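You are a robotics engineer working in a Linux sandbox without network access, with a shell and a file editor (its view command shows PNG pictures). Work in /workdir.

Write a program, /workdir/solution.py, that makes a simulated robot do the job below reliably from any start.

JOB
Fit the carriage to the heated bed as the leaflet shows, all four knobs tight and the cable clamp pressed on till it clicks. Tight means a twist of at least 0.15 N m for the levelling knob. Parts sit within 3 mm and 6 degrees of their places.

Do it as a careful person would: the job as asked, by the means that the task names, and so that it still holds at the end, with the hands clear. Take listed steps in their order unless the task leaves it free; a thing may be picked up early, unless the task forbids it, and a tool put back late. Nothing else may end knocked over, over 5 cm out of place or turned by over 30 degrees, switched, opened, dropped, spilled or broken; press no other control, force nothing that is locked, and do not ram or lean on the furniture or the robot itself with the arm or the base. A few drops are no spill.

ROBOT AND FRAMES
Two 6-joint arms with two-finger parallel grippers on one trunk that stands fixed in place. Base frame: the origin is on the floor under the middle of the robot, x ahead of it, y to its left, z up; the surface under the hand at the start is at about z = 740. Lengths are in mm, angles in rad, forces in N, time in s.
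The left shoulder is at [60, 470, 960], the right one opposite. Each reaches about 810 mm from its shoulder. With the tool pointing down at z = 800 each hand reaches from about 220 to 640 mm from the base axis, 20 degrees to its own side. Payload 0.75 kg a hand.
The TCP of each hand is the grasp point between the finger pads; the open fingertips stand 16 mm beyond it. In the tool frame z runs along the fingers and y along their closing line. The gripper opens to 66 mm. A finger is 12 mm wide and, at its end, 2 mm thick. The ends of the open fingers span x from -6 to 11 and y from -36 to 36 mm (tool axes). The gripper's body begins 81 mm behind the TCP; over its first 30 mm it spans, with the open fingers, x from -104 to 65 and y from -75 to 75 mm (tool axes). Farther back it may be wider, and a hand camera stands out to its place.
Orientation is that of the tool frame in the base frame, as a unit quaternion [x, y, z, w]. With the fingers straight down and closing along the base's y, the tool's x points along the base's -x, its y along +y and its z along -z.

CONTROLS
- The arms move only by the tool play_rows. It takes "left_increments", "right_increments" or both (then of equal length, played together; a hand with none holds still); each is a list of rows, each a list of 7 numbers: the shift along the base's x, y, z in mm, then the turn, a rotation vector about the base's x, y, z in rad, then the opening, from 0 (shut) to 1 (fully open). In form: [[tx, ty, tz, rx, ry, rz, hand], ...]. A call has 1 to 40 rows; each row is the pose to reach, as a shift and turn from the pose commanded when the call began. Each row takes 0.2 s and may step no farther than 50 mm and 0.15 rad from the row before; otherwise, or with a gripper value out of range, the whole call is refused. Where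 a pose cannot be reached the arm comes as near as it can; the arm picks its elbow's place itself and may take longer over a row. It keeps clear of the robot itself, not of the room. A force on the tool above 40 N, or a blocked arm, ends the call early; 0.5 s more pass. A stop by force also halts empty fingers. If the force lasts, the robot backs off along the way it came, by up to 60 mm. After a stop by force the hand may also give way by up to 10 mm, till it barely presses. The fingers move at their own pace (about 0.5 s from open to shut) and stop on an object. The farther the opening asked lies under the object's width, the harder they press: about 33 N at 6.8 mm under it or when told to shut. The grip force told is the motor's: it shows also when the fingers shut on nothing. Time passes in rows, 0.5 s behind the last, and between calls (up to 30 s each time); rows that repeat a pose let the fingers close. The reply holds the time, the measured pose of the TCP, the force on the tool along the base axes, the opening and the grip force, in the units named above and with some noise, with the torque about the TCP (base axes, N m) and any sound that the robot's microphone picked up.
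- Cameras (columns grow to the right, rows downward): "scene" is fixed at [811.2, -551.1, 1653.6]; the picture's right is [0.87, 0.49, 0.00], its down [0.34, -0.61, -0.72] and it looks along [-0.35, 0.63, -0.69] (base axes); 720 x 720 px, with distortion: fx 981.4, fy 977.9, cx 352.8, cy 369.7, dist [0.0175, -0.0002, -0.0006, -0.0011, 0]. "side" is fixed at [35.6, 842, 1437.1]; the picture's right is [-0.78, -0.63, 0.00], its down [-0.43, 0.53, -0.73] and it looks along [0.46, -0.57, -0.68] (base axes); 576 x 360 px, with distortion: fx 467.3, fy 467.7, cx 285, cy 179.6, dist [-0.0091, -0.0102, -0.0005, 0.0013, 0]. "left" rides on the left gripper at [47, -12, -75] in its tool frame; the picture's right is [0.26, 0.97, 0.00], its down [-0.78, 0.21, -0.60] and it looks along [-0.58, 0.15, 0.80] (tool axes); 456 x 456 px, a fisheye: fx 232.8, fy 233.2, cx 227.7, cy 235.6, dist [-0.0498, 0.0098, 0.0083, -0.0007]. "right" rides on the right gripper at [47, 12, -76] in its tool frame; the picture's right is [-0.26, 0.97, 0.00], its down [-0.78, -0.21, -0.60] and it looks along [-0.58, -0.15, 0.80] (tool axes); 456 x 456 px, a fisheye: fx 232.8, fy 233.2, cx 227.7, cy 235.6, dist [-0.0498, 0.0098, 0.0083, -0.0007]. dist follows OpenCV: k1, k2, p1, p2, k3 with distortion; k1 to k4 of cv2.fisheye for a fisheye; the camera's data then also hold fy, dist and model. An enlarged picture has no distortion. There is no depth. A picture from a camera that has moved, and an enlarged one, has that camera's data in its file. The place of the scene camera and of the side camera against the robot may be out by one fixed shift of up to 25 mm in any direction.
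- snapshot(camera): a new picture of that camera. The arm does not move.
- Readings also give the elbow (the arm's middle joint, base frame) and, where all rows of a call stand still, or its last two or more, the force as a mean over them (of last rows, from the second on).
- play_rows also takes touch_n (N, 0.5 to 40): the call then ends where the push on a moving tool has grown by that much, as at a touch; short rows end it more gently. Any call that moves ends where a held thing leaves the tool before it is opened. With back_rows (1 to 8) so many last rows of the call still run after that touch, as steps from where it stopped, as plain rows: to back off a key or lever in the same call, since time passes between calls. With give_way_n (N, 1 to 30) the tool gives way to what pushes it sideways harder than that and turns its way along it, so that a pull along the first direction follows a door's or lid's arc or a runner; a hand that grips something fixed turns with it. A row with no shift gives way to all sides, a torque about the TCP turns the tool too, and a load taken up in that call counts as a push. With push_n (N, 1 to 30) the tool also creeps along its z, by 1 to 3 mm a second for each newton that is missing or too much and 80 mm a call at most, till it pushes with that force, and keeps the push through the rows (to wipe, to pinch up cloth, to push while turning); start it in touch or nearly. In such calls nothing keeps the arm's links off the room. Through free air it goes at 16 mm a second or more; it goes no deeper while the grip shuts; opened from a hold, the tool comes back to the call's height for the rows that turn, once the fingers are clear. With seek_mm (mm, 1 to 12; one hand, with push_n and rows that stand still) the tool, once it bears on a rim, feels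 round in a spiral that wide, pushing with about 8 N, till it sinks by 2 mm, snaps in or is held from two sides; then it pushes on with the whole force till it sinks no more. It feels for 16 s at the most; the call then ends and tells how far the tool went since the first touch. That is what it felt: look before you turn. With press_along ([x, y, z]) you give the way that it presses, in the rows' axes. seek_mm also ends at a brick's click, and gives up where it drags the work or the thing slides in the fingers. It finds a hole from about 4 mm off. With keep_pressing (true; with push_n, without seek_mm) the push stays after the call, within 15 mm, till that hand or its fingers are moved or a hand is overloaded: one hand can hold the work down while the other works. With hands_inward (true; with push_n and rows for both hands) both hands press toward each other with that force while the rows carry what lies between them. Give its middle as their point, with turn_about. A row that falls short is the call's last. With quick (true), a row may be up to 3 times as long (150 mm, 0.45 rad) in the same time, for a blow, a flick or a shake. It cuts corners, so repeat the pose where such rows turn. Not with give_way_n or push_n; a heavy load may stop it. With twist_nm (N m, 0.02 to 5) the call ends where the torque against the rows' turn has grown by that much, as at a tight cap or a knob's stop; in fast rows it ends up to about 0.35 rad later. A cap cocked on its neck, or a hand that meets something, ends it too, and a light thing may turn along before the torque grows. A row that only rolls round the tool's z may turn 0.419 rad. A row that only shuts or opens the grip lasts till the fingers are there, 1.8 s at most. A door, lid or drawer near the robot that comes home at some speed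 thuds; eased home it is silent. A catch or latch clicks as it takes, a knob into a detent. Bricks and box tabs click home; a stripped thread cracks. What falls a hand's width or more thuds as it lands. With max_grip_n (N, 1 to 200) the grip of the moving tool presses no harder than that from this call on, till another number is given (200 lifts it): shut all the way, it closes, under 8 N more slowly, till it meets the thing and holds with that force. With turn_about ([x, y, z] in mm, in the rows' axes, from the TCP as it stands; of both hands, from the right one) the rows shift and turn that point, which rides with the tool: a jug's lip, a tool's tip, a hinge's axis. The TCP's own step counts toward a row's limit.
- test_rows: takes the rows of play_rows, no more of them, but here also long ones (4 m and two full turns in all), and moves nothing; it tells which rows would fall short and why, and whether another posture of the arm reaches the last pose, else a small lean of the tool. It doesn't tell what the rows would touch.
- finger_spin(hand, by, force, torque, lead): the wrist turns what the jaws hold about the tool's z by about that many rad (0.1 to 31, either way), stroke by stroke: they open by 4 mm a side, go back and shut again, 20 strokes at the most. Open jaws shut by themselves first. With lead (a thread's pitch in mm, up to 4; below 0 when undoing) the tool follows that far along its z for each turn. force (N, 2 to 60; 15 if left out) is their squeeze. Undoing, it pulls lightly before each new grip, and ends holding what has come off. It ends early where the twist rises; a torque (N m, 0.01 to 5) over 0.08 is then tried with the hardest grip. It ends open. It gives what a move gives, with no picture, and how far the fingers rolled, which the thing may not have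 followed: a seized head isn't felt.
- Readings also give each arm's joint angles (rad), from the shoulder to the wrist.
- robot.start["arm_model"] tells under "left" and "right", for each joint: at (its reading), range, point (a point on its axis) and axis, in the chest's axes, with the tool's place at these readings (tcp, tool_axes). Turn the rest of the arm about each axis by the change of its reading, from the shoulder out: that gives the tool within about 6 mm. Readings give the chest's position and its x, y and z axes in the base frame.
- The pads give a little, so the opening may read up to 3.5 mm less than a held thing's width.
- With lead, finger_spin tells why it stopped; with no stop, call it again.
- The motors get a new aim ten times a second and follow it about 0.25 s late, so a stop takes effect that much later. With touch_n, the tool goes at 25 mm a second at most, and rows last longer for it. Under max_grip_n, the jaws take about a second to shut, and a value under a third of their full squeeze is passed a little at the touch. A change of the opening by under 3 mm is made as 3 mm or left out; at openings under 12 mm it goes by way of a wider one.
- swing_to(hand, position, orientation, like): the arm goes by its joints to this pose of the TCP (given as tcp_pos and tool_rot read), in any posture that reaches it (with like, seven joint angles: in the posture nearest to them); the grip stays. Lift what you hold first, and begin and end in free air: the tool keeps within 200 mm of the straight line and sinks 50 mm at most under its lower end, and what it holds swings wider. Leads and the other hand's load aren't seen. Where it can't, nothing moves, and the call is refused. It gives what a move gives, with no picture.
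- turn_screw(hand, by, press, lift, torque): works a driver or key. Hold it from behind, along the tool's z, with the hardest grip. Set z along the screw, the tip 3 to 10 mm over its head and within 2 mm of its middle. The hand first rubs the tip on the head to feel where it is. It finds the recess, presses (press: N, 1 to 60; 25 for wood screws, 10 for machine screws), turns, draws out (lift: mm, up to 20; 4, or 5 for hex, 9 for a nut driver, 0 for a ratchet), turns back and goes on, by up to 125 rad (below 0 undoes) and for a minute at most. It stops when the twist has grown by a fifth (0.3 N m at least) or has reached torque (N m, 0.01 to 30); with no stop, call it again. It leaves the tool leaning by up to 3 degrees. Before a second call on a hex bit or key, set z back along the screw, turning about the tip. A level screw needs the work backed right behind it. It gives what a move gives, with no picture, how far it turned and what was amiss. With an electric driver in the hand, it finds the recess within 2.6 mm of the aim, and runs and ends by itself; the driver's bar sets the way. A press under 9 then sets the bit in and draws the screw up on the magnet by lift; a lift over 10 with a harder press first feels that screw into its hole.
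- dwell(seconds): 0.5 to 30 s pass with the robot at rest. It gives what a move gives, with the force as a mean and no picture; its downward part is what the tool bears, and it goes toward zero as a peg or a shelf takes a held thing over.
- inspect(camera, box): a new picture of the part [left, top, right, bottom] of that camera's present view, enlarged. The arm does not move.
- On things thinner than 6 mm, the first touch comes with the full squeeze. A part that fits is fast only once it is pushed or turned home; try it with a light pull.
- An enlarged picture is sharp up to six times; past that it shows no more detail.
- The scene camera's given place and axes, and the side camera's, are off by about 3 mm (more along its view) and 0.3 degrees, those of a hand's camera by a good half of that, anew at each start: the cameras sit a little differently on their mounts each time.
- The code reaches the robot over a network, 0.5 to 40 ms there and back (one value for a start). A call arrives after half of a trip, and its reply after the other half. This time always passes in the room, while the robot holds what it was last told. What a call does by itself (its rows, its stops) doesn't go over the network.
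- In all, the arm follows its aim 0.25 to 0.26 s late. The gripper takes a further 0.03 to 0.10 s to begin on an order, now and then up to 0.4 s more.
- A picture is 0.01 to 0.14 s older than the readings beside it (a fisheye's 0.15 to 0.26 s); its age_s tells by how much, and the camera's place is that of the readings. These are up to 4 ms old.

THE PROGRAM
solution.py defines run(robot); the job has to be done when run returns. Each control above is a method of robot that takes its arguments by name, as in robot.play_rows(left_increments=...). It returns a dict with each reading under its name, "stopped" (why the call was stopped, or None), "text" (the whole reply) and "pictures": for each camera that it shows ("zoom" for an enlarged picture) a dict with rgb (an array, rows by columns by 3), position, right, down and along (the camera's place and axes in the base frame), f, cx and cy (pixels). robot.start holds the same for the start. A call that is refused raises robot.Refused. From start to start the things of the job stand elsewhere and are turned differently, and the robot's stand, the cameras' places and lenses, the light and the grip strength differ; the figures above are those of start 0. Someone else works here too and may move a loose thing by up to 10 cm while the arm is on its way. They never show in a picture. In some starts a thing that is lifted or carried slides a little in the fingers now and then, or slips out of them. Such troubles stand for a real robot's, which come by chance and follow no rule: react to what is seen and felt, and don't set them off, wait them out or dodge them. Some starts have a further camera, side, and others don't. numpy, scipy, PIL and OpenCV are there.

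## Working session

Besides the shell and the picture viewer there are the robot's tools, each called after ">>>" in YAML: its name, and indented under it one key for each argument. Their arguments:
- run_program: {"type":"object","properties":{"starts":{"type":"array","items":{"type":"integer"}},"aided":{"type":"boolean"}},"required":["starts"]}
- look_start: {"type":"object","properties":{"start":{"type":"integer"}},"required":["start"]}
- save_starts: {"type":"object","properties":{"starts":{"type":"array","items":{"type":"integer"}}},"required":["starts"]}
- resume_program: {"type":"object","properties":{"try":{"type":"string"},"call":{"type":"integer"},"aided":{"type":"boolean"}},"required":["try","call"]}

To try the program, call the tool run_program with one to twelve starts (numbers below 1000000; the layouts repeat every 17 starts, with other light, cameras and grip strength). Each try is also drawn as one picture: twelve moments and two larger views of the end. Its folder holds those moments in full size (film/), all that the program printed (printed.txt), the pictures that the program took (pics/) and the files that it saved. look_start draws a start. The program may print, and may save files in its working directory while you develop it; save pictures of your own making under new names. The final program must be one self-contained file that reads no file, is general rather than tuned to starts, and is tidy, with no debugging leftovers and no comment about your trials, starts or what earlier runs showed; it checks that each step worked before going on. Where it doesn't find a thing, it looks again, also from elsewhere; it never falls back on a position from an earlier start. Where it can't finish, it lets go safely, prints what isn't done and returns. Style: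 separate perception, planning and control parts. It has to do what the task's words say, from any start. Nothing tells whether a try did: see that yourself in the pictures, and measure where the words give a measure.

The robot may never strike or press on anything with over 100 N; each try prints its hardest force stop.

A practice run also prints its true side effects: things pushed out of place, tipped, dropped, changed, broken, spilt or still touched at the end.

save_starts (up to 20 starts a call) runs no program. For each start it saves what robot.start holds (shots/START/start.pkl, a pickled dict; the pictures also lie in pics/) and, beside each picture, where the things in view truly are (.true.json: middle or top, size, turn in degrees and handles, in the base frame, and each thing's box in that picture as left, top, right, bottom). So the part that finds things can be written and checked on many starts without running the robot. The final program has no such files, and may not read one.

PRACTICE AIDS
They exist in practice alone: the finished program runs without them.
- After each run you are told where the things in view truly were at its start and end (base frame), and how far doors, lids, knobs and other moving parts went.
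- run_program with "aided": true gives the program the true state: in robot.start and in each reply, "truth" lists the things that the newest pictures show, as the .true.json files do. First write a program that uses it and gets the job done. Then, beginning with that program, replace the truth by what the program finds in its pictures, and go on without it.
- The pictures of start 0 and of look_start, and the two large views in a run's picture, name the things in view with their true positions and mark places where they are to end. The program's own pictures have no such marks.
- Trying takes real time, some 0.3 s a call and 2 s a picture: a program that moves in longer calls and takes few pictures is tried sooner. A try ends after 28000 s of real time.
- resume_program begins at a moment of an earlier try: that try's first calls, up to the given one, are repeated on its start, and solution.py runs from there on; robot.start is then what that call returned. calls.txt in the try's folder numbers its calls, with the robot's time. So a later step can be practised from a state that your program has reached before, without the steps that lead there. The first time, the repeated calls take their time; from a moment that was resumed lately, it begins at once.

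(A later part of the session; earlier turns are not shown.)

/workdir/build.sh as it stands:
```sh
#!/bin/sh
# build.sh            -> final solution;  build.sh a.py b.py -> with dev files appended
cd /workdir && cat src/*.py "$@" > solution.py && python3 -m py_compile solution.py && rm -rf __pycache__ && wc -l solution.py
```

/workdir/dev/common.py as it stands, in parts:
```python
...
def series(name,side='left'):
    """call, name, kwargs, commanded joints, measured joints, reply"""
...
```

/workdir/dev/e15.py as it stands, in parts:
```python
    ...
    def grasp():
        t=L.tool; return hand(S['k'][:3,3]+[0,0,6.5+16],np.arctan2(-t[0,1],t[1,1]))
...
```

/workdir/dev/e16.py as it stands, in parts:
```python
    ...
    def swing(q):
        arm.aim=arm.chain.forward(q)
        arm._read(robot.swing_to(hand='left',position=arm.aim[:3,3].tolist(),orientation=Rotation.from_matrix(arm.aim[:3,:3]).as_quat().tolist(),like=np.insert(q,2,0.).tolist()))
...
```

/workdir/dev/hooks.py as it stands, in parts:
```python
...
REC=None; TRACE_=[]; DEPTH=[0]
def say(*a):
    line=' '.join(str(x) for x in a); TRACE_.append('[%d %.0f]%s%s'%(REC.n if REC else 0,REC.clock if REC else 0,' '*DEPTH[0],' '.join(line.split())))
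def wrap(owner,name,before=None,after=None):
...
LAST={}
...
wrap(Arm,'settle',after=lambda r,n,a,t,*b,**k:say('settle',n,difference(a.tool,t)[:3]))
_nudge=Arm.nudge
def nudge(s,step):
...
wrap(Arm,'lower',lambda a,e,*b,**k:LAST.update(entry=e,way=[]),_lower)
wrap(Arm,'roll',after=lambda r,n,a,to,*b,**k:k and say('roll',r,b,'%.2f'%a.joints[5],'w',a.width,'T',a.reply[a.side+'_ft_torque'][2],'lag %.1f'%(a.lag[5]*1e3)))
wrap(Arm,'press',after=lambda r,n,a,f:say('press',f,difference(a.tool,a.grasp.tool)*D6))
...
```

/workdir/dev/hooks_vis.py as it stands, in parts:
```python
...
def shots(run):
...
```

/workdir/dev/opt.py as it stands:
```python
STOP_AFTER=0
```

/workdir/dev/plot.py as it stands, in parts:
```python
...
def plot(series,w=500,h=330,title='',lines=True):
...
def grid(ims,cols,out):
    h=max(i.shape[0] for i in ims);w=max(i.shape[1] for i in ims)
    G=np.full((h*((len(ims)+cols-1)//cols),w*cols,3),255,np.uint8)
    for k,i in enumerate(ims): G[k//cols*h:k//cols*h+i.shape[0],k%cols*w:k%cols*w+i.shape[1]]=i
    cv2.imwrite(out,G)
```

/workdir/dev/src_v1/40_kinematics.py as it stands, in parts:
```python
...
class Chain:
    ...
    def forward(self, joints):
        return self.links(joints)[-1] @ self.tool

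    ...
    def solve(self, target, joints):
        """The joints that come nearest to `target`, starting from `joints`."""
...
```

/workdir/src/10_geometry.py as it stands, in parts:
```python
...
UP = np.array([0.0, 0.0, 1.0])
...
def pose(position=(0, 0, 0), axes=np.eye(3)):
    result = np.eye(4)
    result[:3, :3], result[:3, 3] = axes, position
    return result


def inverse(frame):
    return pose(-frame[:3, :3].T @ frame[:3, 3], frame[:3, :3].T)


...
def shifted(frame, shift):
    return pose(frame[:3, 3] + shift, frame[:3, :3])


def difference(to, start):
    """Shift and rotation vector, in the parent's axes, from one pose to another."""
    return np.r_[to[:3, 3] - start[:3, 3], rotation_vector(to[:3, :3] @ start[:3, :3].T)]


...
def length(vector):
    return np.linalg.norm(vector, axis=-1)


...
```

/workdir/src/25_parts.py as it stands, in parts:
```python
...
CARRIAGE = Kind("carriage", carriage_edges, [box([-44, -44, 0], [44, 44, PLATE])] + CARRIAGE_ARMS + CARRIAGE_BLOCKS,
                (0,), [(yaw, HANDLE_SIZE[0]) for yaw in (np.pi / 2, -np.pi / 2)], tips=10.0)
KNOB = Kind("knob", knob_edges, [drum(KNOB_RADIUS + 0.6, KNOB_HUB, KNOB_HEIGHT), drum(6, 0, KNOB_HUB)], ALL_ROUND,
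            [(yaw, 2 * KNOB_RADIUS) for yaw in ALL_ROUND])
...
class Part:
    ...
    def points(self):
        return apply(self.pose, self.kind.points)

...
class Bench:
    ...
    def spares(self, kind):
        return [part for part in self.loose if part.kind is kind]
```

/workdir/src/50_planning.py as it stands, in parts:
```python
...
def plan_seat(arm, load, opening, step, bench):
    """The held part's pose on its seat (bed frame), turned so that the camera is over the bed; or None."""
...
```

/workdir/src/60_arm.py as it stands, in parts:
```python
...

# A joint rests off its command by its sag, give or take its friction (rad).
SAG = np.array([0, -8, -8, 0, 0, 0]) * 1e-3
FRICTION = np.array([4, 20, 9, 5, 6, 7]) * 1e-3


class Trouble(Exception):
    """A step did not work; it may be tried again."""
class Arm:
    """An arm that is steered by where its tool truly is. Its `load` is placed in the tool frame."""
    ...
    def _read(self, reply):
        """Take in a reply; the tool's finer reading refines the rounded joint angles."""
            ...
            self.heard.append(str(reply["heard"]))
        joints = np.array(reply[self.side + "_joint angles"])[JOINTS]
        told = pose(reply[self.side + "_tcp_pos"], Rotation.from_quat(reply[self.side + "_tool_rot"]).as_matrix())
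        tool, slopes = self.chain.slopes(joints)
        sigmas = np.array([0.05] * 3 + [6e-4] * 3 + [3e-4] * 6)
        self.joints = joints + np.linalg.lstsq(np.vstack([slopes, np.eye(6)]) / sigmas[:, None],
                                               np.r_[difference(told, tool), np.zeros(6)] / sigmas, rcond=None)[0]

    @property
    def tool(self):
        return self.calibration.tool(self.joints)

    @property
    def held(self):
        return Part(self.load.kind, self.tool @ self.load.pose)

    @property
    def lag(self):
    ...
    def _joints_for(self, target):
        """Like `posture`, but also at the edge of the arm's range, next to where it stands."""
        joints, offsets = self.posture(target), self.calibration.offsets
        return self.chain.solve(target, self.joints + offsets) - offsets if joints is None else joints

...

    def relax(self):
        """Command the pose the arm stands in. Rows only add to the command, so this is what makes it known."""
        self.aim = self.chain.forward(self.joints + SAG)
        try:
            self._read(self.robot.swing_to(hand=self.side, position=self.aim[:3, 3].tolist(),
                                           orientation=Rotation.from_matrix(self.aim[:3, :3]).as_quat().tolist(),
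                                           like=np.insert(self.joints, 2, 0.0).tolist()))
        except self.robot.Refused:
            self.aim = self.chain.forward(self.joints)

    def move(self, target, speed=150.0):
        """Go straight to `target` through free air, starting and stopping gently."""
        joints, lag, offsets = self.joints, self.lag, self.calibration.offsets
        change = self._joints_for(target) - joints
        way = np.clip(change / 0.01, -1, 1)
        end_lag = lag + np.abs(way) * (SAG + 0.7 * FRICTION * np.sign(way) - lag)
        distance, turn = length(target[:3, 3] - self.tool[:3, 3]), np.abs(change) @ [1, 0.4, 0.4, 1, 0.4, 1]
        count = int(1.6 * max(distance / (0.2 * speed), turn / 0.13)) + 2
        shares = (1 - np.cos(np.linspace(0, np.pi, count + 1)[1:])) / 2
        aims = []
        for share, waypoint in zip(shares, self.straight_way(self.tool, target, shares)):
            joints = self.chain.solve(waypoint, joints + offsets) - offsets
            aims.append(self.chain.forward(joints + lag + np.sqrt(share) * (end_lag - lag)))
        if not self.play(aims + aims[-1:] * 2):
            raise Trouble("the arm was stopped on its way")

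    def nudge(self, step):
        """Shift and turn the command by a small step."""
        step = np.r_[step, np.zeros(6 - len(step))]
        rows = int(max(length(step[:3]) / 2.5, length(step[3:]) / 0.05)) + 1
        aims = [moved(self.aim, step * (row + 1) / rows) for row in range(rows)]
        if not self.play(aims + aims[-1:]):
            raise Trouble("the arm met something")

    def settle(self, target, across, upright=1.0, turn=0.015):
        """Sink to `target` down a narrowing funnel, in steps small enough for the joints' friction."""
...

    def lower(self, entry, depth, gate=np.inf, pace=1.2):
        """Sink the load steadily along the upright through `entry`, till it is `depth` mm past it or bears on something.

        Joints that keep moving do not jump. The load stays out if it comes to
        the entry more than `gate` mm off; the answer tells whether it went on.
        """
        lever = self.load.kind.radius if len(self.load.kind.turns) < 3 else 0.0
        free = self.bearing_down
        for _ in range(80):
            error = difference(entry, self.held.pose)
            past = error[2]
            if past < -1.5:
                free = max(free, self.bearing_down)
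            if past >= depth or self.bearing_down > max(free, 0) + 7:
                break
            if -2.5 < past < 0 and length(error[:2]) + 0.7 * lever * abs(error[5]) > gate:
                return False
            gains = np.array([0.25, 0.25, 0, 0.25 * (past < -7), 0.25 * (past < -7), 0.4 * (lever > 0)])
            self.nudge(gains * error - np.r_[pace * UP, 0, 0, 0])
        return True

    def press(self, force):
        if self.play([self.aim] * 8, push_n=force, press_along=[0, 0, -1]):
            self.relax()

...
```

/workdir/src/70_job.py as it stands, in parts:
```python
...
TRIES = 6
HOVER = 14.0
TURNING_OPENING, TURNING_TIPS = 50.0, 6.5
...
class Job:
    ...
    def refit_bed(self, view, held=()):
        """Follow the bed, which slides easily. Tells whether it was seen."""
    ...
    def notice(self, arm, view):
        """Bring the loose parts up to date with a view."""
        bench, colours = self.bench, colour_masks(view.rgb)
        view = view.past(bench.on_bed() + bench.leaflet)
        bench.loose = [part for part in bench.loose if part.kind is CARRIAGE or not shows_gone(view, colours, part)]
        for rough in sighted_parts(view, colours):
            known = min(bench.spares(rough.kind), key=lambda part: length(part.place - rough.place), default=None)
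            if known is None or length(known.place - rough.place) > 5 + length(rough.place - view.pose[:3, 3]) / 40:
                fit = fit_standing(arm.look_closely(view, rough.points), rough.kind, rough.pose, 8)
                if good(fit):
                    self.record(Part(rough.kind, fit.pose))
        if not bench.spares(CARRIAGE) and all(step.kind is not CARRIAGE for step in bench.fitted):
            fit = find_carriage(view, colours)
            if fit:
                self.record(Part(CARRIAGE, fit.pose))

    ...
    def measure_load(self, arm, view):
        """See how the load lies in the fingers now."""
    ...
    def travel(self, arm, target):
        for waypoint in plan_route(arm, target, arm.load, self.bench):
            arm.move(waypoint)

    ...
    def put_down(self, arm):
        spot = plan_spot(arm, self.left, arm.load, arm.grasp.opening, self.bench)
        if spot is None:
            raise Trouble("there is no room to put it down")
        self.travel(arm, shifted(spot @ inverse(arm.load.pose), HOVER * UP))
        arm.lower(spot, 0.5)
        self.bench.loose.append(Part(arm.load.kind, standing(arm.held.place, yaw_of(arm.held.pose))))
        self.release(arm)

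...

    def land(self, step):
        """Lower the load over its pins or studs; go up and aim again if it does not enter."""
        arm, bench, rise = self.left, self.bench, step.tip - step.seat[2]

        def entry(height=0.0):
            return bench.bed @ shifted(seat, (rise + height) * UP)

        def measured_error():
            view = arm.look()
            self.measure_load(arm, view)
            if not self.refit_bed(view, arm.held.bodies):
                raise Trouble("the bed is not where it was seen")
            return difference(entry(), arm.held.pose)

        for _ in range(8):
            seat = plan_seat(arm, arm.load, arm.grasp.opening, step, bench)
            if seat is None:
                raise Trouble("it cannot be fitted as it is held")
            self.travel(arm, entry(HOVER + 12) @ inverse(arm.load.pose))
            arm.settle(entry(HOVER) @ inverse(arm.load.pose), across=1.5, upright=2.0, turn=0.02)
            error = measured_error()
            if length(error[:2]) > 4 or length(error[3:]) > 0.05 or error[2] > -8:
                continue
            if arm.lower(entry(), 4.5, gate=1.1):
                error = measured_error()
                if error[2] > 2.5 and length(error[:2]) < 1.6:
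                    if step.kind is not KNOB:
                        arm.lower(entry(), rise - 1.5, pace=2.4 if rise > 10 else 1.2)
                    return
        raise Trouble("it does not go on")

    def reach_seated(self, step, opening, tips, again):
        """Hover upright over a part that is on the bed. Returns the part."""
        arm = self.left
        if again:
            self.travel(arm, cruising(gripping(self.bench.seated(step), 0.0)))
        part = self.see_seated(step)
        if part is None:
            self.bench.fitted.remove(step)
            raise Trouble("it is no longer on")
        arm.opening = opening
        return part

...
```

```bash
cd /workdir && python3 - <<'E'
exec(open('/workdir/dev/common.py').read())
arm,S=series('023_start29')
for (n,f,k,c,m,r),(n0,_,_,c0,m0,r0) in zip(S[1:],S):
    if f=='swing_to' or n<26: print(n,f[:2],'%.1f'%(r['clock']-r0['clock']),'dm',np.round((m-m0)*1e3,1),'lag',np.round((c-m)*1e3,1),np.round(difference(arm.chain.forward(m),arm.chain.forward(c))[:3],1))
print(S[-1][5]['text'][:300])
E
```

```text
2 pl 3.0 dm [  87.9  364.4  -47.9  -50.2 -405.7  204.4] lag [  3.5  -4.  -10.   -7.   -7.4   8.8] [-4.1  2.2 -5. ]
3 pl 1.5 dm [  1.8  37.3  50.5  -5.6 -86.9   6.8] lag [ 2.4 -5.1  3.1 -5.2 -7.5  7.5] [-0.7  0.6 -1.6]
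4 pl 0.9 dm [ 0.4  1.7  1.8  0.2 -4.   0.1] lag [ 2.  -5.2  3.1 -5.5 -7.   7.7] [-0.7  0.3 -1.6]
5 pl 0.9 dm [-0.3  2.6  0.   0.  -2.  -0. ] lag [ 2.3 -6.2  4.9 -5.6 -8.3  7.9] [-0.5  0.3 -1.6]
6 pl 0.9 dm [ 0.3  1.2  0.2 -0.2 -1.   1.7] lag [  2.   -5.7   6.4  -5.6 -10.7   6.5] [-0.4  0.2 -1. ]
7 pl 0.9 dm [ 0.3  1.1  5.1 -1.3 -6.9  2.3] lag [ 1.7 -5.1  3.  -4.4 -7.3  4.5] [-0.8  0.4 -1.6]
8 pl 1.0 dm [ 0.5  2.3  0.6  0.1 -1.5  0.1] lag [ 1.3 -5.8  4.1 -4.6 -9.2  4.6] [-0.9  0.2 -1.6]
9 pl 0.9 dm [-0.1  1.   0.6 -0.1 -2.7 -0. ] lag [ 1.4 -5.1  5.2 -4.6 -9.8  4.8] [-0.6  0.2 -1. ]
10 pl 0.9 dm [-0.2  2.5  3.9 -0.  -4.8  0. ] lag [ 1.6 -5.8  3.  -4.7 -8.4  5. ] [-1.1  0.4 -2. ]
11 pl 0.9 dm [-0.1  0.5  0.8 -0.  -3.3 -0. ] lag [ 1.7 -4.6  3.8 -4.8 -8.5  5.3] [-0.7  0.3 -1.2]
12 pl 0.9 dm [ 0.1  2.5  0.3  0.  -1.7  0. ] lag [  1.6  -5.3   5.2  -4.9 -10.1   5.5] [-0.7  0.2 -1.1]
13 pl 0.9 dm [-0.   1.   2.9  0.  -3.8  0. ] lag [ 1.6 -4.6  3.9 -5.1 -9.7  5.7] [-1.   0.3 -1.2]
14 pl 0.9 dm [-0.5  1.   1.2 -0.1 -3.8 -0.1] lag [ 2.1 -3.9  4.3 -5.1 -9.3  6. ] [-0.7  0.4 -0.8]
15 pl 1.0 dm [ 0.3  3.4  0.3  0.1 -3.6  0.1] lag [ 1.8 -5.6  5.7 -5.4 -9.1  6.1] [-0.4  0.1 -1.1]
16 pl 0.9 dm [ 0.2  0.3  5.  -0.1 -3.   0.1] lag [ 1.6 -4.1  2.3 -5.5 -9.4  6.3] [-1.4  0.4 -1.4]
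17 pl 0.9 dm [ 0.   0.4  0.8  0.2 -3.7  0. ] lag [ 1.6 -2.7  3.1 -5.8 -9.1  6.5] [-1.   0.2 -0.6]
18 pl 0.9 dm [-0.2  3.1  0.3  0.1 -2.6 -0. ] lag [ 1.8 -4.   4.4 -6.  -9.8  6.8] [-0.8  0.2 -0.8]
19 pl 0.9 dm [ 0.4  2.6  0.9 -0.5 -4.3  1. ] lag [ 1.4 -4.8  5.  -5.7 -8.8  6.1] [-0.6 -0.  -0.9]
20 pl 1.0 dm [-0.   1.4  2.9  0.1 -3.4  2. ] lag [ 1.5 -4.4  3.6 -5.9 -8.7  4.3] [-1.   0.1 -1.2]
21 pl 0.9 dm [ 0.   2.6  0.7  0.  -3.4  0. ] lag [ 1.4 -5.2  4.5 -6.1 -8.7  4.5] [-0.8 -0.  -1.3]
22 pl 0.9 dm [-0.3  1.3  4.3 -0.1 -5.3  0. ] lag [ 1.7 -4.7  1.7 -6.1 -6.7  4.7] [-1.2  0.3 -1.8]
23 pl 0.9 dm [ 0.2  1.6  0.1  0.1 -1.8  0. ] lag [ 1.5 -4.5  3.1 -6.3 -8.3  4.9] [-1.1  0.1 -1.4]
24 pl 0.9 dm [ 0.4  2.8  2.   0.  -5.5  0.1] lag [ 1.1 -5.4  2.6 -6.5 -6.1  5.1] [-1.  -0.2 -1.9]
25 pl 0.9 dm [-0.3  1.9  0.9  0.  -1.6 -0. ] lag [ 1.4 -5.4  3.2 -6.7 -7.8  5.4] [-1.1 -0.  -1.7]
28 sw 0.7 dm [-0.3  3.9  1.2  0.2 -5.6 -0. ] lag [-3.2 -3.2  0.9  1.7 -5.1 -1.1] [-1.3 -0.7 -1.2]
29 sw 0.7 dm [ 0.5  3.3 -0.3 -0.1 -2.8  0.1] lag [-3.7 -4.8  3.   1.7 -5.7 -1.1] [-0.9 -1.1 -1.4]
30 sw 0.7 dm [-0.6  0.4  3.7 -0.1 -3.7  1.1] lag [-3.1 -3.5  1.   1.7 -5.4 -2. ] [-1.3 -0.6 -1.4]
31 sw 0.8 dm [-0.2  2.3  1.5 -0.1 -3.9 -0. ] lag [-2.8 -4.2  1.3  1.7 -4.9 -1.8] [-1.1 -0.6 -1.6]
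32 sw 0.7 dm [ 0.1  0.5  2.5  0.  -3.   0. ] lag [-2.9 -3.   0.5  1.5 -5.3 -1.6] [-1.4 -0.5 -1.3]
33 sw 0.7 dm [-0.2  2.8  1.  -0.1 -3.4  0. ] lag [-2.7 -4.2  1.2  1.5 -5.3 -1.4] [-1.2 -0.5 -1.6]
34 sw 0.7 dm [-0.1  0.6  1.9 -0.  -2.4  0. ] lag [-2.6 -3.1  1.   1.4 -6.3 -1.2] [-1.4 -0.4 -1.2]
35 sw 0.7 dm [-0.5  2.2  1.5 -0.2 -4.9 -0. ] lag [-2.2 -3.6  1.2  1.5 -4.9 -1. ] [-1.  -0.3 -1.3]
36 sw 0.7 dm [ 0.6  0.6  2.8  0.3 -2.   0.1] lag [-2.7 -2.5  0.2  1.1 -6.3 -0.9] [-1.6 -0.4 -1.2]
37 sw 0.7 dm [-0.2  3.2  0.6 -0.1 -4.8  0. ] lag [-2.5 -4.   1.2  1.1 -4.8 -0.7] [-1.1 -0.5 -1.6]
38 sw 0.8 dm [ 0.1  0.2  2.8 -1.5 -3.4  0.2] lag [-2.6 -2.5  0.   2.5 -4.8 -0.6] [-1.3 -0.2 -1.2]
39 sw 0.7 dm [ 0.3  1.3  2.8 -0.3 -4.3  1.7] lag [-2.9 -2.1 -1.1  2.7 -3.9 -2.2] [-1.5 -0.3 -1.3]
40 sw 0.7 dm [-0.1  5.6  0.4 -0.  -1.5  0. ] lag [-2.8 -5.9  0.   2.6 -5.7 -2. ] [-1.7 -0.1 -2.7]
41 sw 0.7 dm [-0.1  0.   0.4  0.3 -1.4 -0. ] lag [-2.7 -4.1  1.2  2.3 -7.6 -1.7] [-1.6 -0.2 -1.6]
42 sw 0.7 dm [-0.3  1.5  0.6 -0.1 -3.5 -0. ] lag [-2.4 -3.8  2.2  2.3 -7.4 -1.5] [-1.2 -0.2 -1.2]
43 sw 0.8 dm [ 0.  -0.2  6.  -0.1 -7.   0.1] lag [-2.5 -1.9 -2.2  2.3 -3.8 -1.4] [-1.8 -0.  -1.5]
44 sw 0.7 dm [ 0.3  3.6 -0.4  0.1  0.1  0.1] lag [-2.7 -3.7 -0.3  2.1 -7.2 -1.2] [-2.  -0.1 -1.9]
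45 sw 0.7 dm [-0.6  1.7 -0.2  0.3 -3.5 -0.1] lag [-2.1 -3.6  1.4  1.6 -7.  -0.9] [-1.3 -0.1 -1.3]
46 sw 0.7 dm [-0.2  0.4  1.4 -0.1 -3.5  2. ] lag [-1.9 -2.1  1.5  1.6 -6.8 -2.6] [-1.1 -0.1 -0.6]
47 sw 0.7 dm [-0.1  5.   2.6  0.1 -4.7  0. ] lag [-1.8 -5.2  0.4  1.4 -5.4 -2.5] [-1.5  0.  -2.3]
48 sw 0.7 dm [ 0.1  0.2  1.6 -0.1 -4.3  0.1] lag [-1.9 -3.6  0.3  1.3 -4.5 -2.3] [-1.2 -0.1 -1.6]
49 sw 0.7 dm [ 0.4  0.7  1.2  0.1 -1.8  0.1] lag [-2.2 -2.5  0.5  1.1 -6.  -2.2] [-1.4 -0.3 -1.1]
50 sw 0.8 dm [-0.4  1.1  5.6  3.6 -5.  -2.4] lag [-0.8 -2.  -3.6 -1.   0.6  1.7] [-1.4  0.  -1.9]
51 sw 0.7 dm [-0.4  4.5 -0.1  0.8 -0.3 -0.1] lag [ 0.6 -5.  -2.  -0.3  2.4  3.4] [-0.5  0.4 -2.8]
52 sw 0.7 dm [ 0.1  0.3  0.2  0.  -0.   0. ] lag [ 1.5 -3.8 -0.7  1.2  3.9  4.9] [ 0.5  0.7 -1.8]
53 sw 0.7 dm [ 0.6 -0.   2.2  0.2  0.2  7.3] lag [ 1.9 -2.3 -1.4  2.5  5.2 -0.9] [ 0.8  1.  -1.3]
54 sw 0.7 dm [ 0.2  2.7  0.9  5.5  2.4 -0.1] lag [ 2.7 -3.5 -0.8 -1.6  4.3  0.7] [ 0.6  0.8 -1.7]
55 sw 0.7 dm [-0.   0.3  3.8 -0.1 -0.4  0. ] lag [ 3.7 -2.3 -3.   0.1  6.3  2.2] [ 0.6  1.5 -1.8]
56 sw 0.7 dm [2.2 1.1 2.2 0.7 1.5 2. ] lag [ 2.5 -1.9 -3.8  0.9  6.3  1.7] [ 0.3  1.3 -1.8]
57 sw 0.8 dm [ 2.   1.5 -0.1 -0.2  0.3  0. ] lag [ 1.6 -1.9 -2.2  2.6  7.4  3.2] [ 0.9  0.8 -1.3]
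58 sw 0.7 dm [ 0.3  1.7  0.4  5.2  3.5 -0.1] lag [ 2.3 -2.1 -1.1 -1.2  5.4  4.8] [ 0.8  0.5 -1.2]
59 sw 0.7 dm [-0.1  0.   5.1 -0.4 -0.2  0. ] lag [ 3.3 -0.6 -4.7  0.8  7.1  6.2] [ 0.3  1.6 -1.5]
60 sw 0.7 dm [ 2.   2.1  0.2  0.1  0.  10. ] lag [ 2.4 -1.3 -3.4  2.2  8.6 -2.3] [ 0.9  1.1 -1.4]
61 sw 0.7 dm [-0.2  2.5  0.3  4.9  4.  -0.2] lag [ 3.6 -2.3 -2.1 -1.2  6.1 -0.6] [ 0.7  1.2 -1.5]
62 sw 0.8 dm [-0.2  0.5  4.7 -0.   0.1 -0. ] lag [ 4.7 -1.3 -5.3  0.4  7.4  0.9] [ 0.3  2.2 -1.9]
63 sw 0.7 dm [3.4 1.8 0.1 0.5 0.1 2.2] lag [ 2.3 -1.6 -4.   1.4  8.8  0.1] [ 0.7  1.  -1.7]
64 sw 0.7 dm [0.1 2.7 0.2 4.2 6.1 0.4] lag [ 3.2 -2.8 -2.7 -1.3  4.2  1.3] [ 0.1  1.2 -1.9]
65 sw 0.7 dm [ 1.8  1.   1.2 -0.2  0.3  1.6] lag [ 2.4 -2.2 -2.4  0.4  5.4  1.2] [ 0.4  1.  -1.6]
66 sw 0.7 dm [ 1.6  0.   1.1 -0.5  0.   2. ] lag [ 1.8 -0.8 -2.   2.3  6.9  0.7] [ 1.   0.8 -0.8]
67 sw 0.7 dm [0.3 2.8 2.  5.7 3.4 0.3] lag [ 2.4 -2.1 -2.5 -1.9  5.   2. ] [ 0.2  0.7 -1.6]
68 sw 0.7 dm [-0.5  0.6  3.8  1.3 -0.3 -0.2] lag [ 4.  -1.2 -4.8 -1.7  6.8  3.7] [ 0.1  1.5 -1.8]
69 sw 0.8 dm [ 2.   1.8  0.8 -0.  -0.   1.2] lag [ 3.  -1.6 -4.2 -0.2  8.3  4. ] [ 0.5  1.2 -1.7]
70 sw 0.7 dm [-0.3  3.3  0.   5.1  5.8  0.2] lag [ 4.4 -3.4 -2.7 -3.8  4.   5.3] [-0.   1.4 -2.2]
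71 sw 0.7 dm [ 1.4  2.1  0.2  0.2 -0.   1.5] lag [ 3.9 -4.  -1.5 -2.5  5.5  5.3] [ 0.6  1.1 -2.1]
72 sw 0.7 dm [ 0.4  0.3 -0.1 -0.4  3.  -0.3] lag [ 2.6 -5.9 -2.8 -3.6  1.   4.1] [-1.2  1.1 -3.3]
73 sw 0.7 dm [-0.   0.5 -0.  -0.   0.4 -0. ] lag [ 1.6 -7.8 -4.3 -5.1 -0.9  2.6] [-2.5  0.9 -4.5]
74 sw 0.7 dm [ 0.1 -0.2  0.2 -6.2  0.2  2.7] lag [ 0.5 -9.1 -6.  -0.4 -2.7 -1.5] [-3.3  1.6 -5.5]
75 sw 0.8 dm [ 0.   0.3 -0.2 -0.3 -0.1  0. ] lag [ -0.5 -10.9  -7.3  -1.7  -4.1  -3.1] [-4.4  1.4 -6.6]
76 sw 0.7 dm [-0.  -0.4  0.5 -0.2 -1.5  0. ] lag [ -1.5 -12.   -9.3  -3.   -4.   -4.6] [-5.5  1.2 -7.6]
77 sw 0.7 dm [-0.9  0.3 -4.6  0.2  0.2 -7.4] lag [ -1.6 -13.8  -6.2  -4.7  -5.7   1.3] [-5.   0.6 -7.6]
78 sw 0.7 dm [-0.3  0.3 -0.7 -7.4 -2.1 -0.1] lag [ -2.3 -15.6  -7.    1.2  -5.2  -0.1] [-5.1  1.4 -8.6]
79 sw 0.7 dm [-0.1 -0.1 -0.2 -0.  -0.  -0. ] lag [ -3.2 -17.   -8.3  -0.2  -6.6  -1.6] [-6.2  1.2 -9.6]
80 sw 0.7 dm [-0.2  0.7 -1.7 -1.5 -6.8  0.5] lag [ -4.  -19.2  -8.1  -0.2  -1.3  -3.6] [ -5.5   0.5 -10.5]
81 sw 0.7 dm [-2.8 -0.5 -0.1  0.2  0.2 -0.2] lag [ -2.2 -20.2  -9.4  -1.9  -3.   -4.9] [ -6.1   1.3 -11.3]
82 sw 0.8 dm [-0.2 -0.2 -1.7  0.  -2.4 -6.8] lag [ -3.  -21.5  -9.2  -3.5  -2.1   0.4] [ -6.2   0.7 -11.9]
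83 sw 0.7 dm [-2.3 -0.  -3.   0.   0.6 -4.1] lag [ -1.7 -23.   -7.7  -5.   -4.2   3. ] [ -6.1   1.  -12.2]
84 sw 0.7 dm [-2.2  0.2 -0.6  0.  -0.6 -0. ] lag [ -0.5 -24.8  -8.6  -6.5  -5.    1.5] [ -6.6   1.5 -13.3]
85 sw 0.7 dm [-0.9 -0.5  0.1 -7.1 -3.4  0.2] lag [ -0.6 -25.8 -10.2  -0.9  -3.1  -0.2] [ -6.5   2.4 -14.1]
86 sw 0.7 dm [-0.1  0.2 -2.7 -0.1 -0.2 -0. ] lag [ -1.4 -27.4  -9.   -2.4  -4.4  -1.6] [ -6.7   1.8 -14.6]
87 sw 0.7 dm [ 0.6 -0.5 -0.8 -7.3 -0.2  1.7] lag [ -3.  -28.4  -9.7   3.4  -5.8  -4.8] [ -7.1   2.3 -15.2]
88 sw 0.8 dm [-2.  -0.3  0.1  3.7 -8.5 -3.2] lag [ -2.  -29.6 -11.3  -1.8   1.3  -3.2] [ -6.7   1.6 -16.2]
89 sw 0.7 dm [-0.5 -0.2 -2.6 -0.1  0.9 -0.1] lag [ -2.5 -30.9 -10.2  -3.2  -1.1  -4.5] [ -7.    1.2 -16.6]
90 sw 0.7 dm [-1.6 -0.6 -2.2 -3.6  0.4 -3.6] lag [ -1.9 -31.8  -9.4  -1.2  -3.   -2.5] [ -6.9   1.9 -16.8]
91 sw 0.7 dm [ 0.  -0.3  0.1 -2.  -2.6 -0.2] lag [ -2.9 -33.  -11.   -0.7  -1.9  -3.8] [ -7.4   1.7 -17.8]
92 sw 0.7 dm [-1.3  0.1 -3.9 -0.6  0.1 -0.2] lag [ -2.6 -34.5  -8.7  -1.6  -3.4  -5.1] [ -7.1   1.5 -17.9]
93 sw 0.8 dm [-0.1  0.1 -1.  -0.4  0.3  0.4] lag [ -3.5 -36.2  -9.1  -2.7  -5.2  -7. ] [ -7.9   1.2 -18.9]
clock: 76.2
left_tcp_pos: [473.1, 301.4, 852.6]
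left_tool_rot: [-0.054, 0.998, 0.011, 0.027]
left_ft_force: [0.4, -0.8, -4.1]
left_ft_torque: [0.09, 0.31, 0.08]
left_grip_width: 66.0
left_grasp_force: 0.0
left_joint angles: [0.407, 0.44, 0.0, 1.67, -0.052, 0.995, 0.541]
left_elbow: [227.0, 397.9, 12
```

```bash
cd /workdir && grep -c REFUSED runs/022_start*/trace.txt; python3 - <<'E'
import re
p='src/60_arm.py'; s=open(p).read()
old=s[s.index('    def relax(self):'):s.index('    def move(self, target')]
new='''    def swing(self, joints):
        """Command the joints themselves; rows are followed less exactly, and only add to the last command."""
        aim = self.chain.forward(joints)
        self._read(self.robot.swing_to(hand=self.side, position=aim[:3, 3].tolist(),
                                       orientation=Rotation.from_matrix(aim[:3, :3]).as_quat().tolist(),
                                       like=np.insert(joints, 2, 0.0).tolist()))
        self.aim = aim

    def relax(self):
        """Command the pose that the arm stands in."""
        try:
            self.swing(self.joints + SAG)
        except self.robot.Refused:
            self.aim = self.chain.forward(self.joints)

'''
s=s.replace(old,new)
old=s[s.index('    def lower(self, entry'):s.index('    def press(self')]
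new='''    def load_slopes(self):
        """The load's shift along x, y and z, and its yaw, by each joint."""
        tool, slopes = self.chain.slopes(self.joints + self.calibration.offsets)
        shifts = slopes[:3] + np.cross(slopes[3:].T, self.held.place - tool[:3, 3]).T
        return np.vstack([shifts, slopes[5]])

    def thread(self, entry, depth):
        """Bring the load through `entry` till it is `depth` mm past it or bears on something.

        A joint that starts to move does so with a jump. So the shoulder alone
        lowers the load, and the wrist, whose jumps count least, steers it.
        """
        lever = self.load.kind.radius if len(self.load.kind.turns) < 3 else 0.0
        free = self.bearing_down
        for attempt in range(90):
            error = difference(entry, self.held.pose)[[0, 1, 2, 5]]
            height = -error[2]
            if height > 1.5:
                free = max(free, self.bearing_down)
            if height <= -depth or self.bearing_down > max(free, 0) + 7:
                return
            slopes = self.load_slopes()[:, STEERING]
            steps = np.linalg.solve(slopes, error * [1, 1, height > 0, lever > 0])
            misses = np.abs(steps[1:]) * np.r_[length(slopes[:2, 1:3].T), 0.7 * lever]
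            slack = max(1.0, attempt / 25)
            ready = height < 0 or length(misses) < 0.5 * slack + 0.2 * max(0.0, height - 3)
            steps[0] = -PACE * ready / slopes[2, 0]
            steps[1:] = np.clip(0.6 * steps[1:], -0.006, 0.006) * (misses > 0.28 * slack)
            command = self.joints + self.lag
            command[STEERING] += steps
            self.swing(command)
        raise Trouble("the hand does not get to its place")

    def lower(self, to, pace=PACE):
        """Sink the load steadily till it is at `to` or bears on something."""
        free = max(self.bearing_down, 0)
        for _ in range(40):
            error = difference(to, self.held.pose)
            if error[2] >= 0 or self.bearing_down > free + 7:
                return
            self.nudge(np.r_[0.25 * error[:2], -pace])

'''
s=s.replace(old,new)
s=s.replace('''FRICTION = np.array([4, 20, 9, 5, 6, 7]) * 1e-3
''','''FRICTION = np.array([4, 20, 9, 5, 6, 7]) * 1e-3
STEERING = [1, 3, 4, 5]
PACE = 1.2
''').replace('SAG = np.array([0, -8, -8, 0, 0, 0]) * 1e-3','SAG = np.array([0, -14, -5, 0, 0, 0]) * 1e-3')
open(p,'w').write(s)
E
python3 - <<'E'
exec(open('/workdir/dev/common.py').read())
# moving lags after long moves, by joint and direction, against gravity lever
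import os
rows=[]
for name in ('022_start29','022_start18'):
  for side in ('left','right'):
    arm,S=series(name,side)
    for (n,f,k,c,m,r),(n0,_,_,c0,m0,r0) in zip(S[1:],S):
        if r['stopped'] or 'push_n' in k: continue
        T=arm.chain.forward(m); rad=length(T[:2,3]-arm.chain.points[1,:2])
        rows.append(np.r_[rad,(m-m0)*1e3,(c-m)*1e3,side=='left',name=='022_start18'])
R=np.array(rows); ims=[]
for j in range(6):
    P=R[R[:,1+j]>6]; N=R[R[:,1+j]<-6]
    ims.append(plot([(P[:,0],P[:,7+j]),(N[:,0],N[:,7+j])],title='j%d lag vs reach (blue +, green -)'%j,lines=False))
grid(ims,3,'v/a.png')
E
```

```text
runs/022_start18/trace.txt:0
runs/022_start29/trace.txt:0
```

View /workdir/v/a.png

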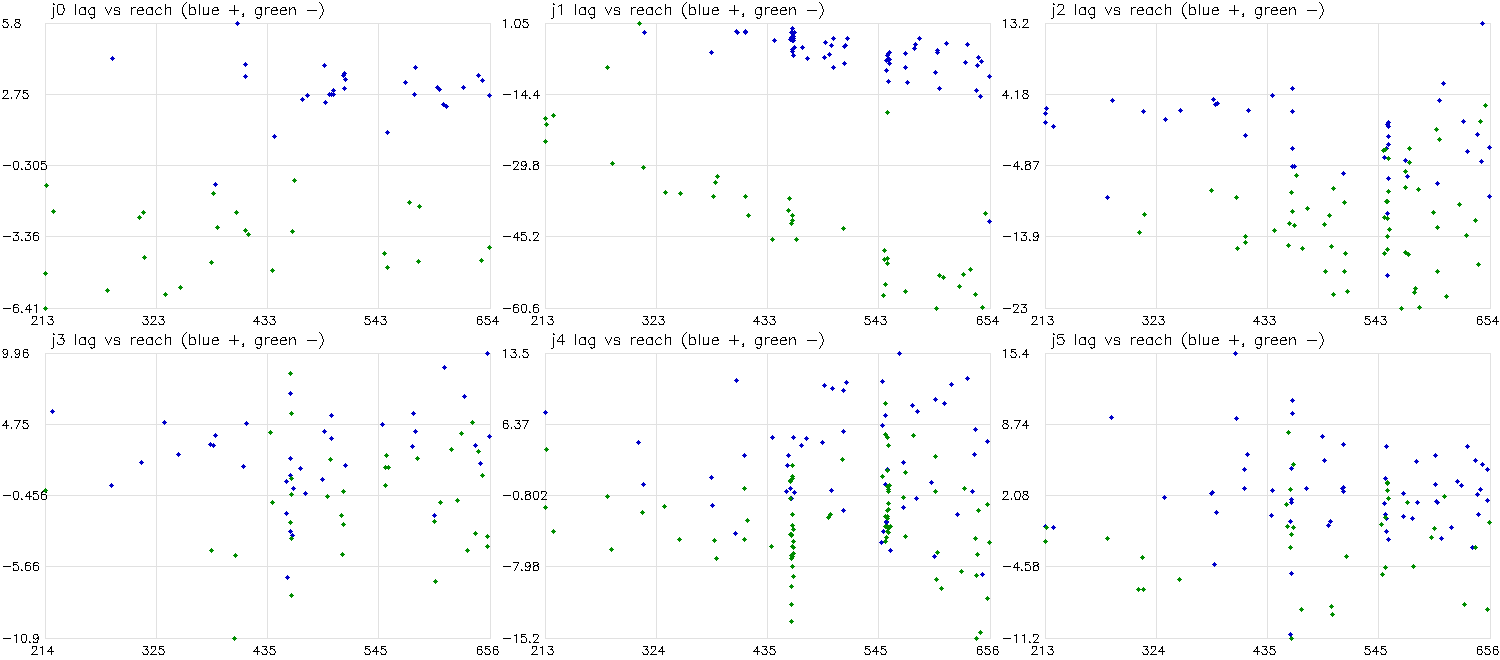

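```bash
cd /workdir && python3 - <<'E'
p='src/60_arm.py'; s=open(p).read()
old=s[s.index('# A joint rests off'):s.index('STEERING =')]
s=s.replace(old,'''# A joint rests off its command by its sag, give or take its friction (rad); the shoulder's hold for a reach of 500 mm.
SAG = np.array([0, -25, -7, 0, 0, 0]) * 1e-3
FRICTION = np.array([3, 20, 7, 2, 4, 3]) * 1e-3
''')
s=s.replace('''    @property
    def bearing_down(self):''','''    def usual_lag(self, joints, way=0):
        """The lag with which the joints come to rest after moving each its `way`."""
        reach = length(self.chain.forward(joints)[:2, 3] - self.chain.points[1, :2])
        return (SAG + way * FRICTION) * [1, reach / 500, 1, 1, 1, 1]

    @property
    def bearing_down(self):''')
s=s.replace("self.swing(self.joints + SAG)","self.swing(self.joints + self.usual_lag(self.joints))")
s=s.replace("end_lag = lag + np.abs(way) * (SAG + 0.7 * FRICTION * np.sign(way) - lag)","end_lag = lag + np.abs(way) * (self.usual_lag(joints + change, np.sign(way)) - lag)")
s=s.replace('''    def thread(self, entry, depth):''','''    def fall_line(self, tool, load):
        """How the shoulder alone shifts a load, for each mm that it raises it."""
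        shift = np.cross(self.chain.slopes(self._joints_for(tool) + self.calibration.offsets)[1][3:, 1],
                         (tool @ load.pose)[:3, 3] - self.chain.points[1])
        return shift / shift[2]

    def thread(self, entry, depth):''')
open(p,'w').write(s)
p='src/70_job.py'; s=open(p).read()
old=s[s.index('    def land(self, step):'):s.index('    def reach_seated(')]
new='''    def land(self, step):
        """Lower the load over its pins or studs; go up and aim again if it does not enter."""
        arm, bench, rise = self.left, self.bench, step.tip - step.seat[2]

        def entry():
            return bench.bed @ shifted(seat, rise * UP)

        def hover(height):
            tool = entry() @ inverse(arm.load.pose)
            return shifted(tool, height * arm.fall_line(tool, arm.load))

        def look():
            view = arm.look()
            self.measure_load(arm, view)
            if not self.refit_bed(view, arm.held.bodies):
                raise Trouble("the bed is not where it was seen")

        for _ in range(8):
            seat = plan_seat(arm, arm.load, arm.grasp.opening, step, bench)
            if seat is None:
                raise Trouble("it cannot be fitted as it is held")
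            self.travel(arm, shifted(hover(HOVER), 14 * UP))
            look()
            arm.settle(hover(HOVER), across=2.0, upright=2.0, turn=0.02)
            look()
            error = difference(hover(HOVER), arm.tool)
            if length(error[:2]) > 4 or length(error[3:]) > 0.04 or error[2] > HOVER - 4:
                continue
            arm.thread(entry(), 4.0)
            look()
            error = difference(entry(), arm.held.pose)
            if error[2] > 2.5 and length(error[:2]) < 2:
                if step.kind is not KNOB:
                    arm.lower(bench.bed @ shifted(seat, 1.5 * UP), 2.4 if rise > 10 else PACE)
                return
        raise Trouble("it does not go on")

'''
s=s.replace(old,new).replace('HOVER = 14.0','HOVER = 10.0')
s=s.replace('''        self.travel(arm, shifted(spot @ inverse(arm.load.pose), HOVER * UP))
        arm.lower(spot, 0.5)''','''        self.travel(arm, shifted(spot @ inverse(arm.load.pose), HOVER * UP))
        arm.lower(shifted(spot, -0.5 * UP))''')
s=s.replace('''            known = min(bench.spares(rough.kind), key=lambda part: length(part.place - rough.place), default=None)
            if known is None or length(known.place - rough.place) > 5 + length(rough.place - view.pose[:3, 3]) / 40:
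''','''            doubt = 5 + length(rough.place - view.pose[:3, 3]) / 40
            if all(length(part.place - rough.place) > doubt + (part.kind is not rough.kind) * part.kind.radius / 2
                   for part in bench.loose if part.kind is not CARRIAGE):
''')
open(p,'w').write(s)
p='dev/hooks.py'; s=open(p).read()
old=s[s.index('_nudge=Arm.nudge'):s.index("wrap(Arm,'roll'")]
new='''def _way(name):
    old=getattr(Arm,name)
    def f(s,x):
        old(s,x)
        if 'entry' in LAST: LAST['way'].append(np.r_[difference(LAST['entry'],s.held.pose)*D6,s.bearing_down])
    setattr(Arm,name,f)
_way('nudge'); _way('swing')
def _lower(name,r,n,a,entry,*b,**k):
    W=np.array(LAST['way']).reshape(-1,7); del LAST['entry']; REC.shots.append(dict(tag='way',way=W,n=REC.n,name=name))
    i=np.nonzero(W[:,2]>0)[0][:1]; X=W[i[0]-1]+(W[i[0]]-W[i[0]-1])*W[i[0]-1,2]/(W[i[0]-1,2]-W[i[0],2]) if len(i) and name=='thread' else None
    say(name,n,'end',W[-1] if len(W) else '',*(['at entry',X[[0,1,5,6]]] if X is not None else []))
for _n in ('lower','thread'): wrap(Arm,_n,lambda a,e,*b,**k:LAST.update(entry=e,way=[]),functools.partial(_lower,_n))
'''
s=s.replace(old,new); open(p,'w').write(s)
E
echo "STOP_AFTER=5" > dev/opt.py; ./build.sh dev/hooks.py dev/opt.py
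```

```text
1749 solution.py
```

>>> run_program:
  starts: [29,18]
  aided: true

```text
start 29: the program ran to its end; ended at 277 s after 192 calls; force stops 1, the hardest at 40 N; side effects: hb spacer0 is still touched; picture: runs/024_start29/film.png
truly, at the start (base frame, mm): heated bed middle [426.0, 304.0, 758.0], turned -87.0 degrees; bed carriage middle [436.0, 539.0, 752.0], turned -99.0 degrees; silicone spacer middle [369.0, 101.0, 749.0], turned -67.0 degrees; silicone spacer middle [364.0, 40.0, 749.0], turned -88.0 degrees; silicone spacer middle [301.0, -17.0, 749.0], turned -66.0 degrees; silicone spacer middle [374.0, -74.0, 749.0], turned -73.0 degrees; cable clamp middle [409.0, -21.0, 747.0], turned -83.0 degrees; levelling knob middle [415.0, 105.0, 747.0], turned -91.0 degrees; levelling knob middle [314.0, 156.0, 747.0], turned -103.0 degrees; levelling knob middle [525.0, 139.0, 747.0], turned -60.0 degrees; levelling knob middle [477.0, 67.0, 747.0], turned -84.0 degrees; terminal block middle [370.0, -280.0, 750.0], turned -90.0 degrees; plug-in relay middle [370.0, -335.0, 751.0], turned -90.0 degrees; leaflet middle [714.0, 203.0, 873.0], turned -81.0 degrees; plug-in relay middle [370.0, -390.0, 751.0], turned -90.0 degrees
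truly, at the end (base frame, mm): heated bed middle [424.0, 306.0, 758.0], turned -88.0 degrees; bed carriage middle [436.0, 539.0, 752.0], turned -99.0 degrees; silicone spacer middle [329.0, 546.0, 991.0], turned -67.0 degrees; silicone spacer middle [364.0, 40.0, 749.0], turned -88.0 degrees; silicone spacer middle [301.0, -17.0, 749.0], turned -66.0 degrees; silicone spacer middle [374.0, -74.0, 749.0], turned -73.0 degrees; cable clamp middle [489.0, 308.0, 750.0], turned -87.0 degrees; levelling knob middle [415.0, 105.0, 747.0], turned -91.0 degrees; levelling knob middle [314.0, 156.0, 747.0], turned -103.0 degrees; levelling knob middle [525.0, 139.0, 747.0], turned -60.0 degrees; levelling knob middle [477.0, 67.0, 747.0], turned -84.0 degrees; plug-in relay middle [370.0, -390.0, 751.0], turned -90.0 degrees; plug-in relay middle [370.0, -335.0, 751.0], turned -90.0 degrees; terminal block middle [370.0, -280.0, 750.0], turned -90.0 degrees; main board middle [490.0, -370.0, 752.0], turned -90.0 degrees; controller casing middle [490.0, -530.0, 769.0], turned -90.0 degrees
spacer: the arm met something
spacer: there is no room to put it down
spacer: there is no room to put it down
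spacer: there is no room to put it down
spacer: there is no room to put it down
spacer: there is no room to put it down
Stopped: the spacer could not be fitted
Stopped: there is no room to put it down
Not done: spacer not fitted, spacer not fitted, spacer not fitted, spacer not fitted, carriage not fitted, knob not fitted, knob not fitted, knob not fitted, knob not fitted
calls 192 real 280 s

start 18: the program ran to its end; ended at 504 s after 222 calls; force stops 0; side effects: none; picture: runs/024_start18/film.png
truly, at the start (base frame, mm): heated bed middle [516.0, 291.0, 758.0], turned -94.0 degrees; bed carriage middle [383.0, 510.0, 752.0], turned -76.0 degrees; silicone spacer middle [317.0, 120.0, 749.0], turned -86.0 degrees; silicone spacer middle [304.0, 82.0, 749.0], turned -76.0 degrees; silicone spacer middle [427.0, -25.0, 749.0], turned -109.0 degrees; silicone spacer middle [351.0, -54.0, 749.0], turned -126.0 degrees; cable clamp middle [546.0, -42.0, 747.0], turned -104.0 degrees; levelling knob middle [409.0, 117.0, 747.0], turned -73.0 degrees; levelling knob middle [347.0, 168.0, 747.0], turned -75.0 degrees; levelling knob middle [489.0, 123.0, 747.0], turned -99.0 degrees; levelling knob middle [589.0, 141.0, 747.0], turned -68.0 degrees; terminal block middle [370.0, -280.0, 750.0], turned -90.0 degrees; leaflet middle [803.0, 314.0, 873.0], turned -77.0 degrees; plug-in relay middle [370.0, -335.0, 751.0], turned -90.0 degrees
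truly, at the end (base frame, mm): heated bed middle [516.0, 291.0, 758.0], turned -94.0 degrees; bed carriage middle [383.0, 510.0, 752.0], turned -76.0 degrees; silicone spacer middle [317.0, 120.0, 749.0], turned -86.0 degrees; silicone spacer middle [304.0, 82.0, 749.0], turned -76.0 degrees; silicone spacer middle [427.0, -25.0, 749.0], turned -109.0 degrees; silicone spacer middle [351.0, -54.0, 749.0], turned -126.0 degrees; cable clamp middle [546.0, -42.0, 747.0], turned -104.0 degrees; levelling knob middle [409.0, 117.0, 747.0], turned -73.0 degrees; levelling knob middle [347.0, 168.0, 747.0], turned -75.0 degrees; levelling knob middle [489.0, 123.0, 747.0], turned -99.0 degrees; levelling knob middle [589.0, 141.0, 747.0], turned -68.0 degrees; plug-in relay middle [370.0, -390.0, 751.0], turned -90.0 degrees; plug-in relay middle [370.0, -335.0, 751.0], turned -90.0 degrees; terminal block middle [370.0, -280.0, 750.0], turned -90.0 degrees; main board middle [490.0, -370.0, 752.0], turned -90.0 degrees; controller casing middle [490.0, -530.0, 769.0], turned -90.0 degrees
cable clamp: it is not where it was seen
cable clamp: it is not where it was seen
cable clamp: it is not where it was seen
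cable clamp: it is not where it was seen
cable clamp: it is not where it was seen
cable clamp: it is not where it was seen
Stopped: the cable clamp could not be fitted
Not done: cable clamp not fitted, spacer not fitted, spacer not fitted, spacer not fitted, spacer not fitted, carriage not fitted, knob not fitted, knob not fitted, knob not fitted, knob not fitted
calls 222 real 333 s
```

```bash
cd /workdir && sed -n '20,200p' runs/024_start29/trace.txt | cut -c1-170 | head -75
```

```text
[46 100]  standing knob 0.97/206 [310.12 150.45 740.09] [-0.26 -0.68 0.09] T(314,156,747 y-103 t0)
[46 100]known riage(436,533) clamp(403,-26) pacer(364,94) pacer(359,34) pacer(369,-81) knob(411,98) knob(472,59) knob(522,131) pacer(296,-22) knob(310,150) leaflet 619
[46 100]===== fit 0 cable clamp T(426,304,758 y-87 t0)
[46 100] pick left [403.74 -26.14 743.03]
[49 105]  standing cable clamp 1.00/108 [403.2 -27.58 740.74] [-0.54 -1.44 -2.29] T(409,-21,747 y-83 t0)
[57 115]   settle 7 [-0.21 0.32 -1.17]
[58 116]  gripped left 35.4 tilt 0.25 open 51 yaw 0.11
[61 118]  held 1.00/108 w 35.4 [ 0.55 -0.86 0.13 0.28 -0.26 0.2 ]
[61 118] land
[65 127]  held 1.00/108 w 35.4 [ 0.07 0.01 -0.02 -0.01 -0.4 0.02]
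[65 127]  bed True 0.99/468 [-0.69 -0.58 0.75 0.07 0.24 0.04]
[68 130]  settle 3 [-0.89 1.47 0.52]
[70 130]  held 1.00/108 w 35.4 [-0.02 -0. 0.03 0.01 -0.01 -0.02]
[70 130]  bed True 1.00/416 [-0.11 -0.12 -0.65 0.18 -0.36 0.01]
[92 146]  thread 22 end [ 1.15 -0.58 4.39 -0.43 -1.83 -0.57 -1.88] at entry [ 0.06 0.04 -0.61 -1.9 ]
[94 146]  held 1.00/108 w 35.4 [-0.08 -0.05 0.1 -0.1 0.04 -0.09]
[94 146]  bed True 1.00/409 [-0.98 0.38 0.04 -0.06 -0.11 0.12]
[101 153]  lower 7 end [-0.51 0.16 0.07 -0.49 -1.81 -0.23 4.44]
[101 153] release left
[104 156] see_seated
[105 156]  bed True 1.00/528 [ 0.33 -0.22 0.49 -0.06 0.4 0.02]
[106 156]  standing cable clamp 1.00/108 [487.92 300.53 745.82] [-0.54 0.07 1.94] T(490,308,751 y-87 t0)
[106 156]===== click 0 cable clamp T(425,305,758 y-87 t0)
[106 156] see_seated
[107 156]  bed True 1.00/528 [ 0.05 0.03 0.02 -0.01 -0.01 -0. ]
[108 156]  standing cable clamp 1.00/108 [487.88 300.55 745.73] [-0.63 0.06 1.82] T(490,308,751 y-87 t0)
[121 173]  settle 11 [-0.71 0.05 -1.86]
[122 174] gripped left 35.4 tilt 0.00 open 51 yaw 0.04
[123 176]  ! play_rows {'push_n': 16, 'press_along': [0, 0, -1]} None snap
[124 177] press 16 [ 0.67 -0.52 -3.31 0.08 0.19 -0.09]
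[124 177] release left
[127 181]===== fit 1 spacer T(427,304,758 y-88 t0)
[127 181] pick left [364.84 94.89 740.49]
[130 185]  standing spacer 1.00/104 [364.26 95.47 741.6 ] [-0.59 0.58 1.11] T(369,101,749 y-67 t0)
[136 193]   settle 5 [-0.78 -0.1 -0.41]
[137 195]  gripped left 13.5 tilt 0.00 open 31 yaw 0.03
[140 197]  held 0.58/60 w 13.5 [ 0.85 -0.95 0.74 0.5 -0.7 -0.01]
[140 197] land
[143 202]  held 0.75/78 w 13.5 [ 0.08 -0.02 -0.26 0.09 0.07 -0. ]
[143 202]  bed True 0.83/485 [ 2.03 -0.6 -0.81 0.04 -0.25 -0.3 ]
[147 207]  settle 4 [0.95 0.69 1.25]
[149 207]  held 0.76/79 w 13.5 [0. 0.01 0.02 0.03 0.02 0. ]
[149 207]  bed True 0.88/415 [-0.14 0.12 -0.08 -0.04 0.04 0.01]
[174 225]  thread 25 end [ 5.01 -2.76 11.15 -1.36 -2.75 -0.43 1.1 ] at entry [-1.18 0.85 -0.52 7.72]
[176 225]  held 0.72/75 w 14.1 [ 0.95 -0.81 4.57 -2.3 -2.65 0.05]
[176 225]  bed True 0.99/400 [-2.12 1.41 0.1 -0.01 0.03 -0.21]
[189 239]   ! play_rows {} stopped in row 2 (left hand): the force on the tool passed its limit at 40 N (the readings are from after the stop); the commanded pose is now 
[190 240]   TROUBLE in lower the arm met something
[190 240] withdraw
[190 240]  put_down left
[190 240]   TROUBLE in put_down there is no room to put it down
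[190 240] withdraw
[190 240]  put_down left
[190 240]   TROUBLE in put_down there is no room to put it down
[190 240] withdraw
[190 240]  put_down left
[190 240]   TROUBLE in put_down there is no room to put it down
[190 240] withdraw
[190 240]  put_down left
[190 240]   TROUBLE in put_down there is no room to put it down
[190 240] withdraw
[190 240]  put_down left
[190 240]   TROUBLE in put_down there is no room to put it down
[190 240] TROUBLE in insist the spacer could not be fitted
[190 240]withdraw
[190 240] put_down left
[190 240]  TROUBLE in put_down there is no room to put it down
```

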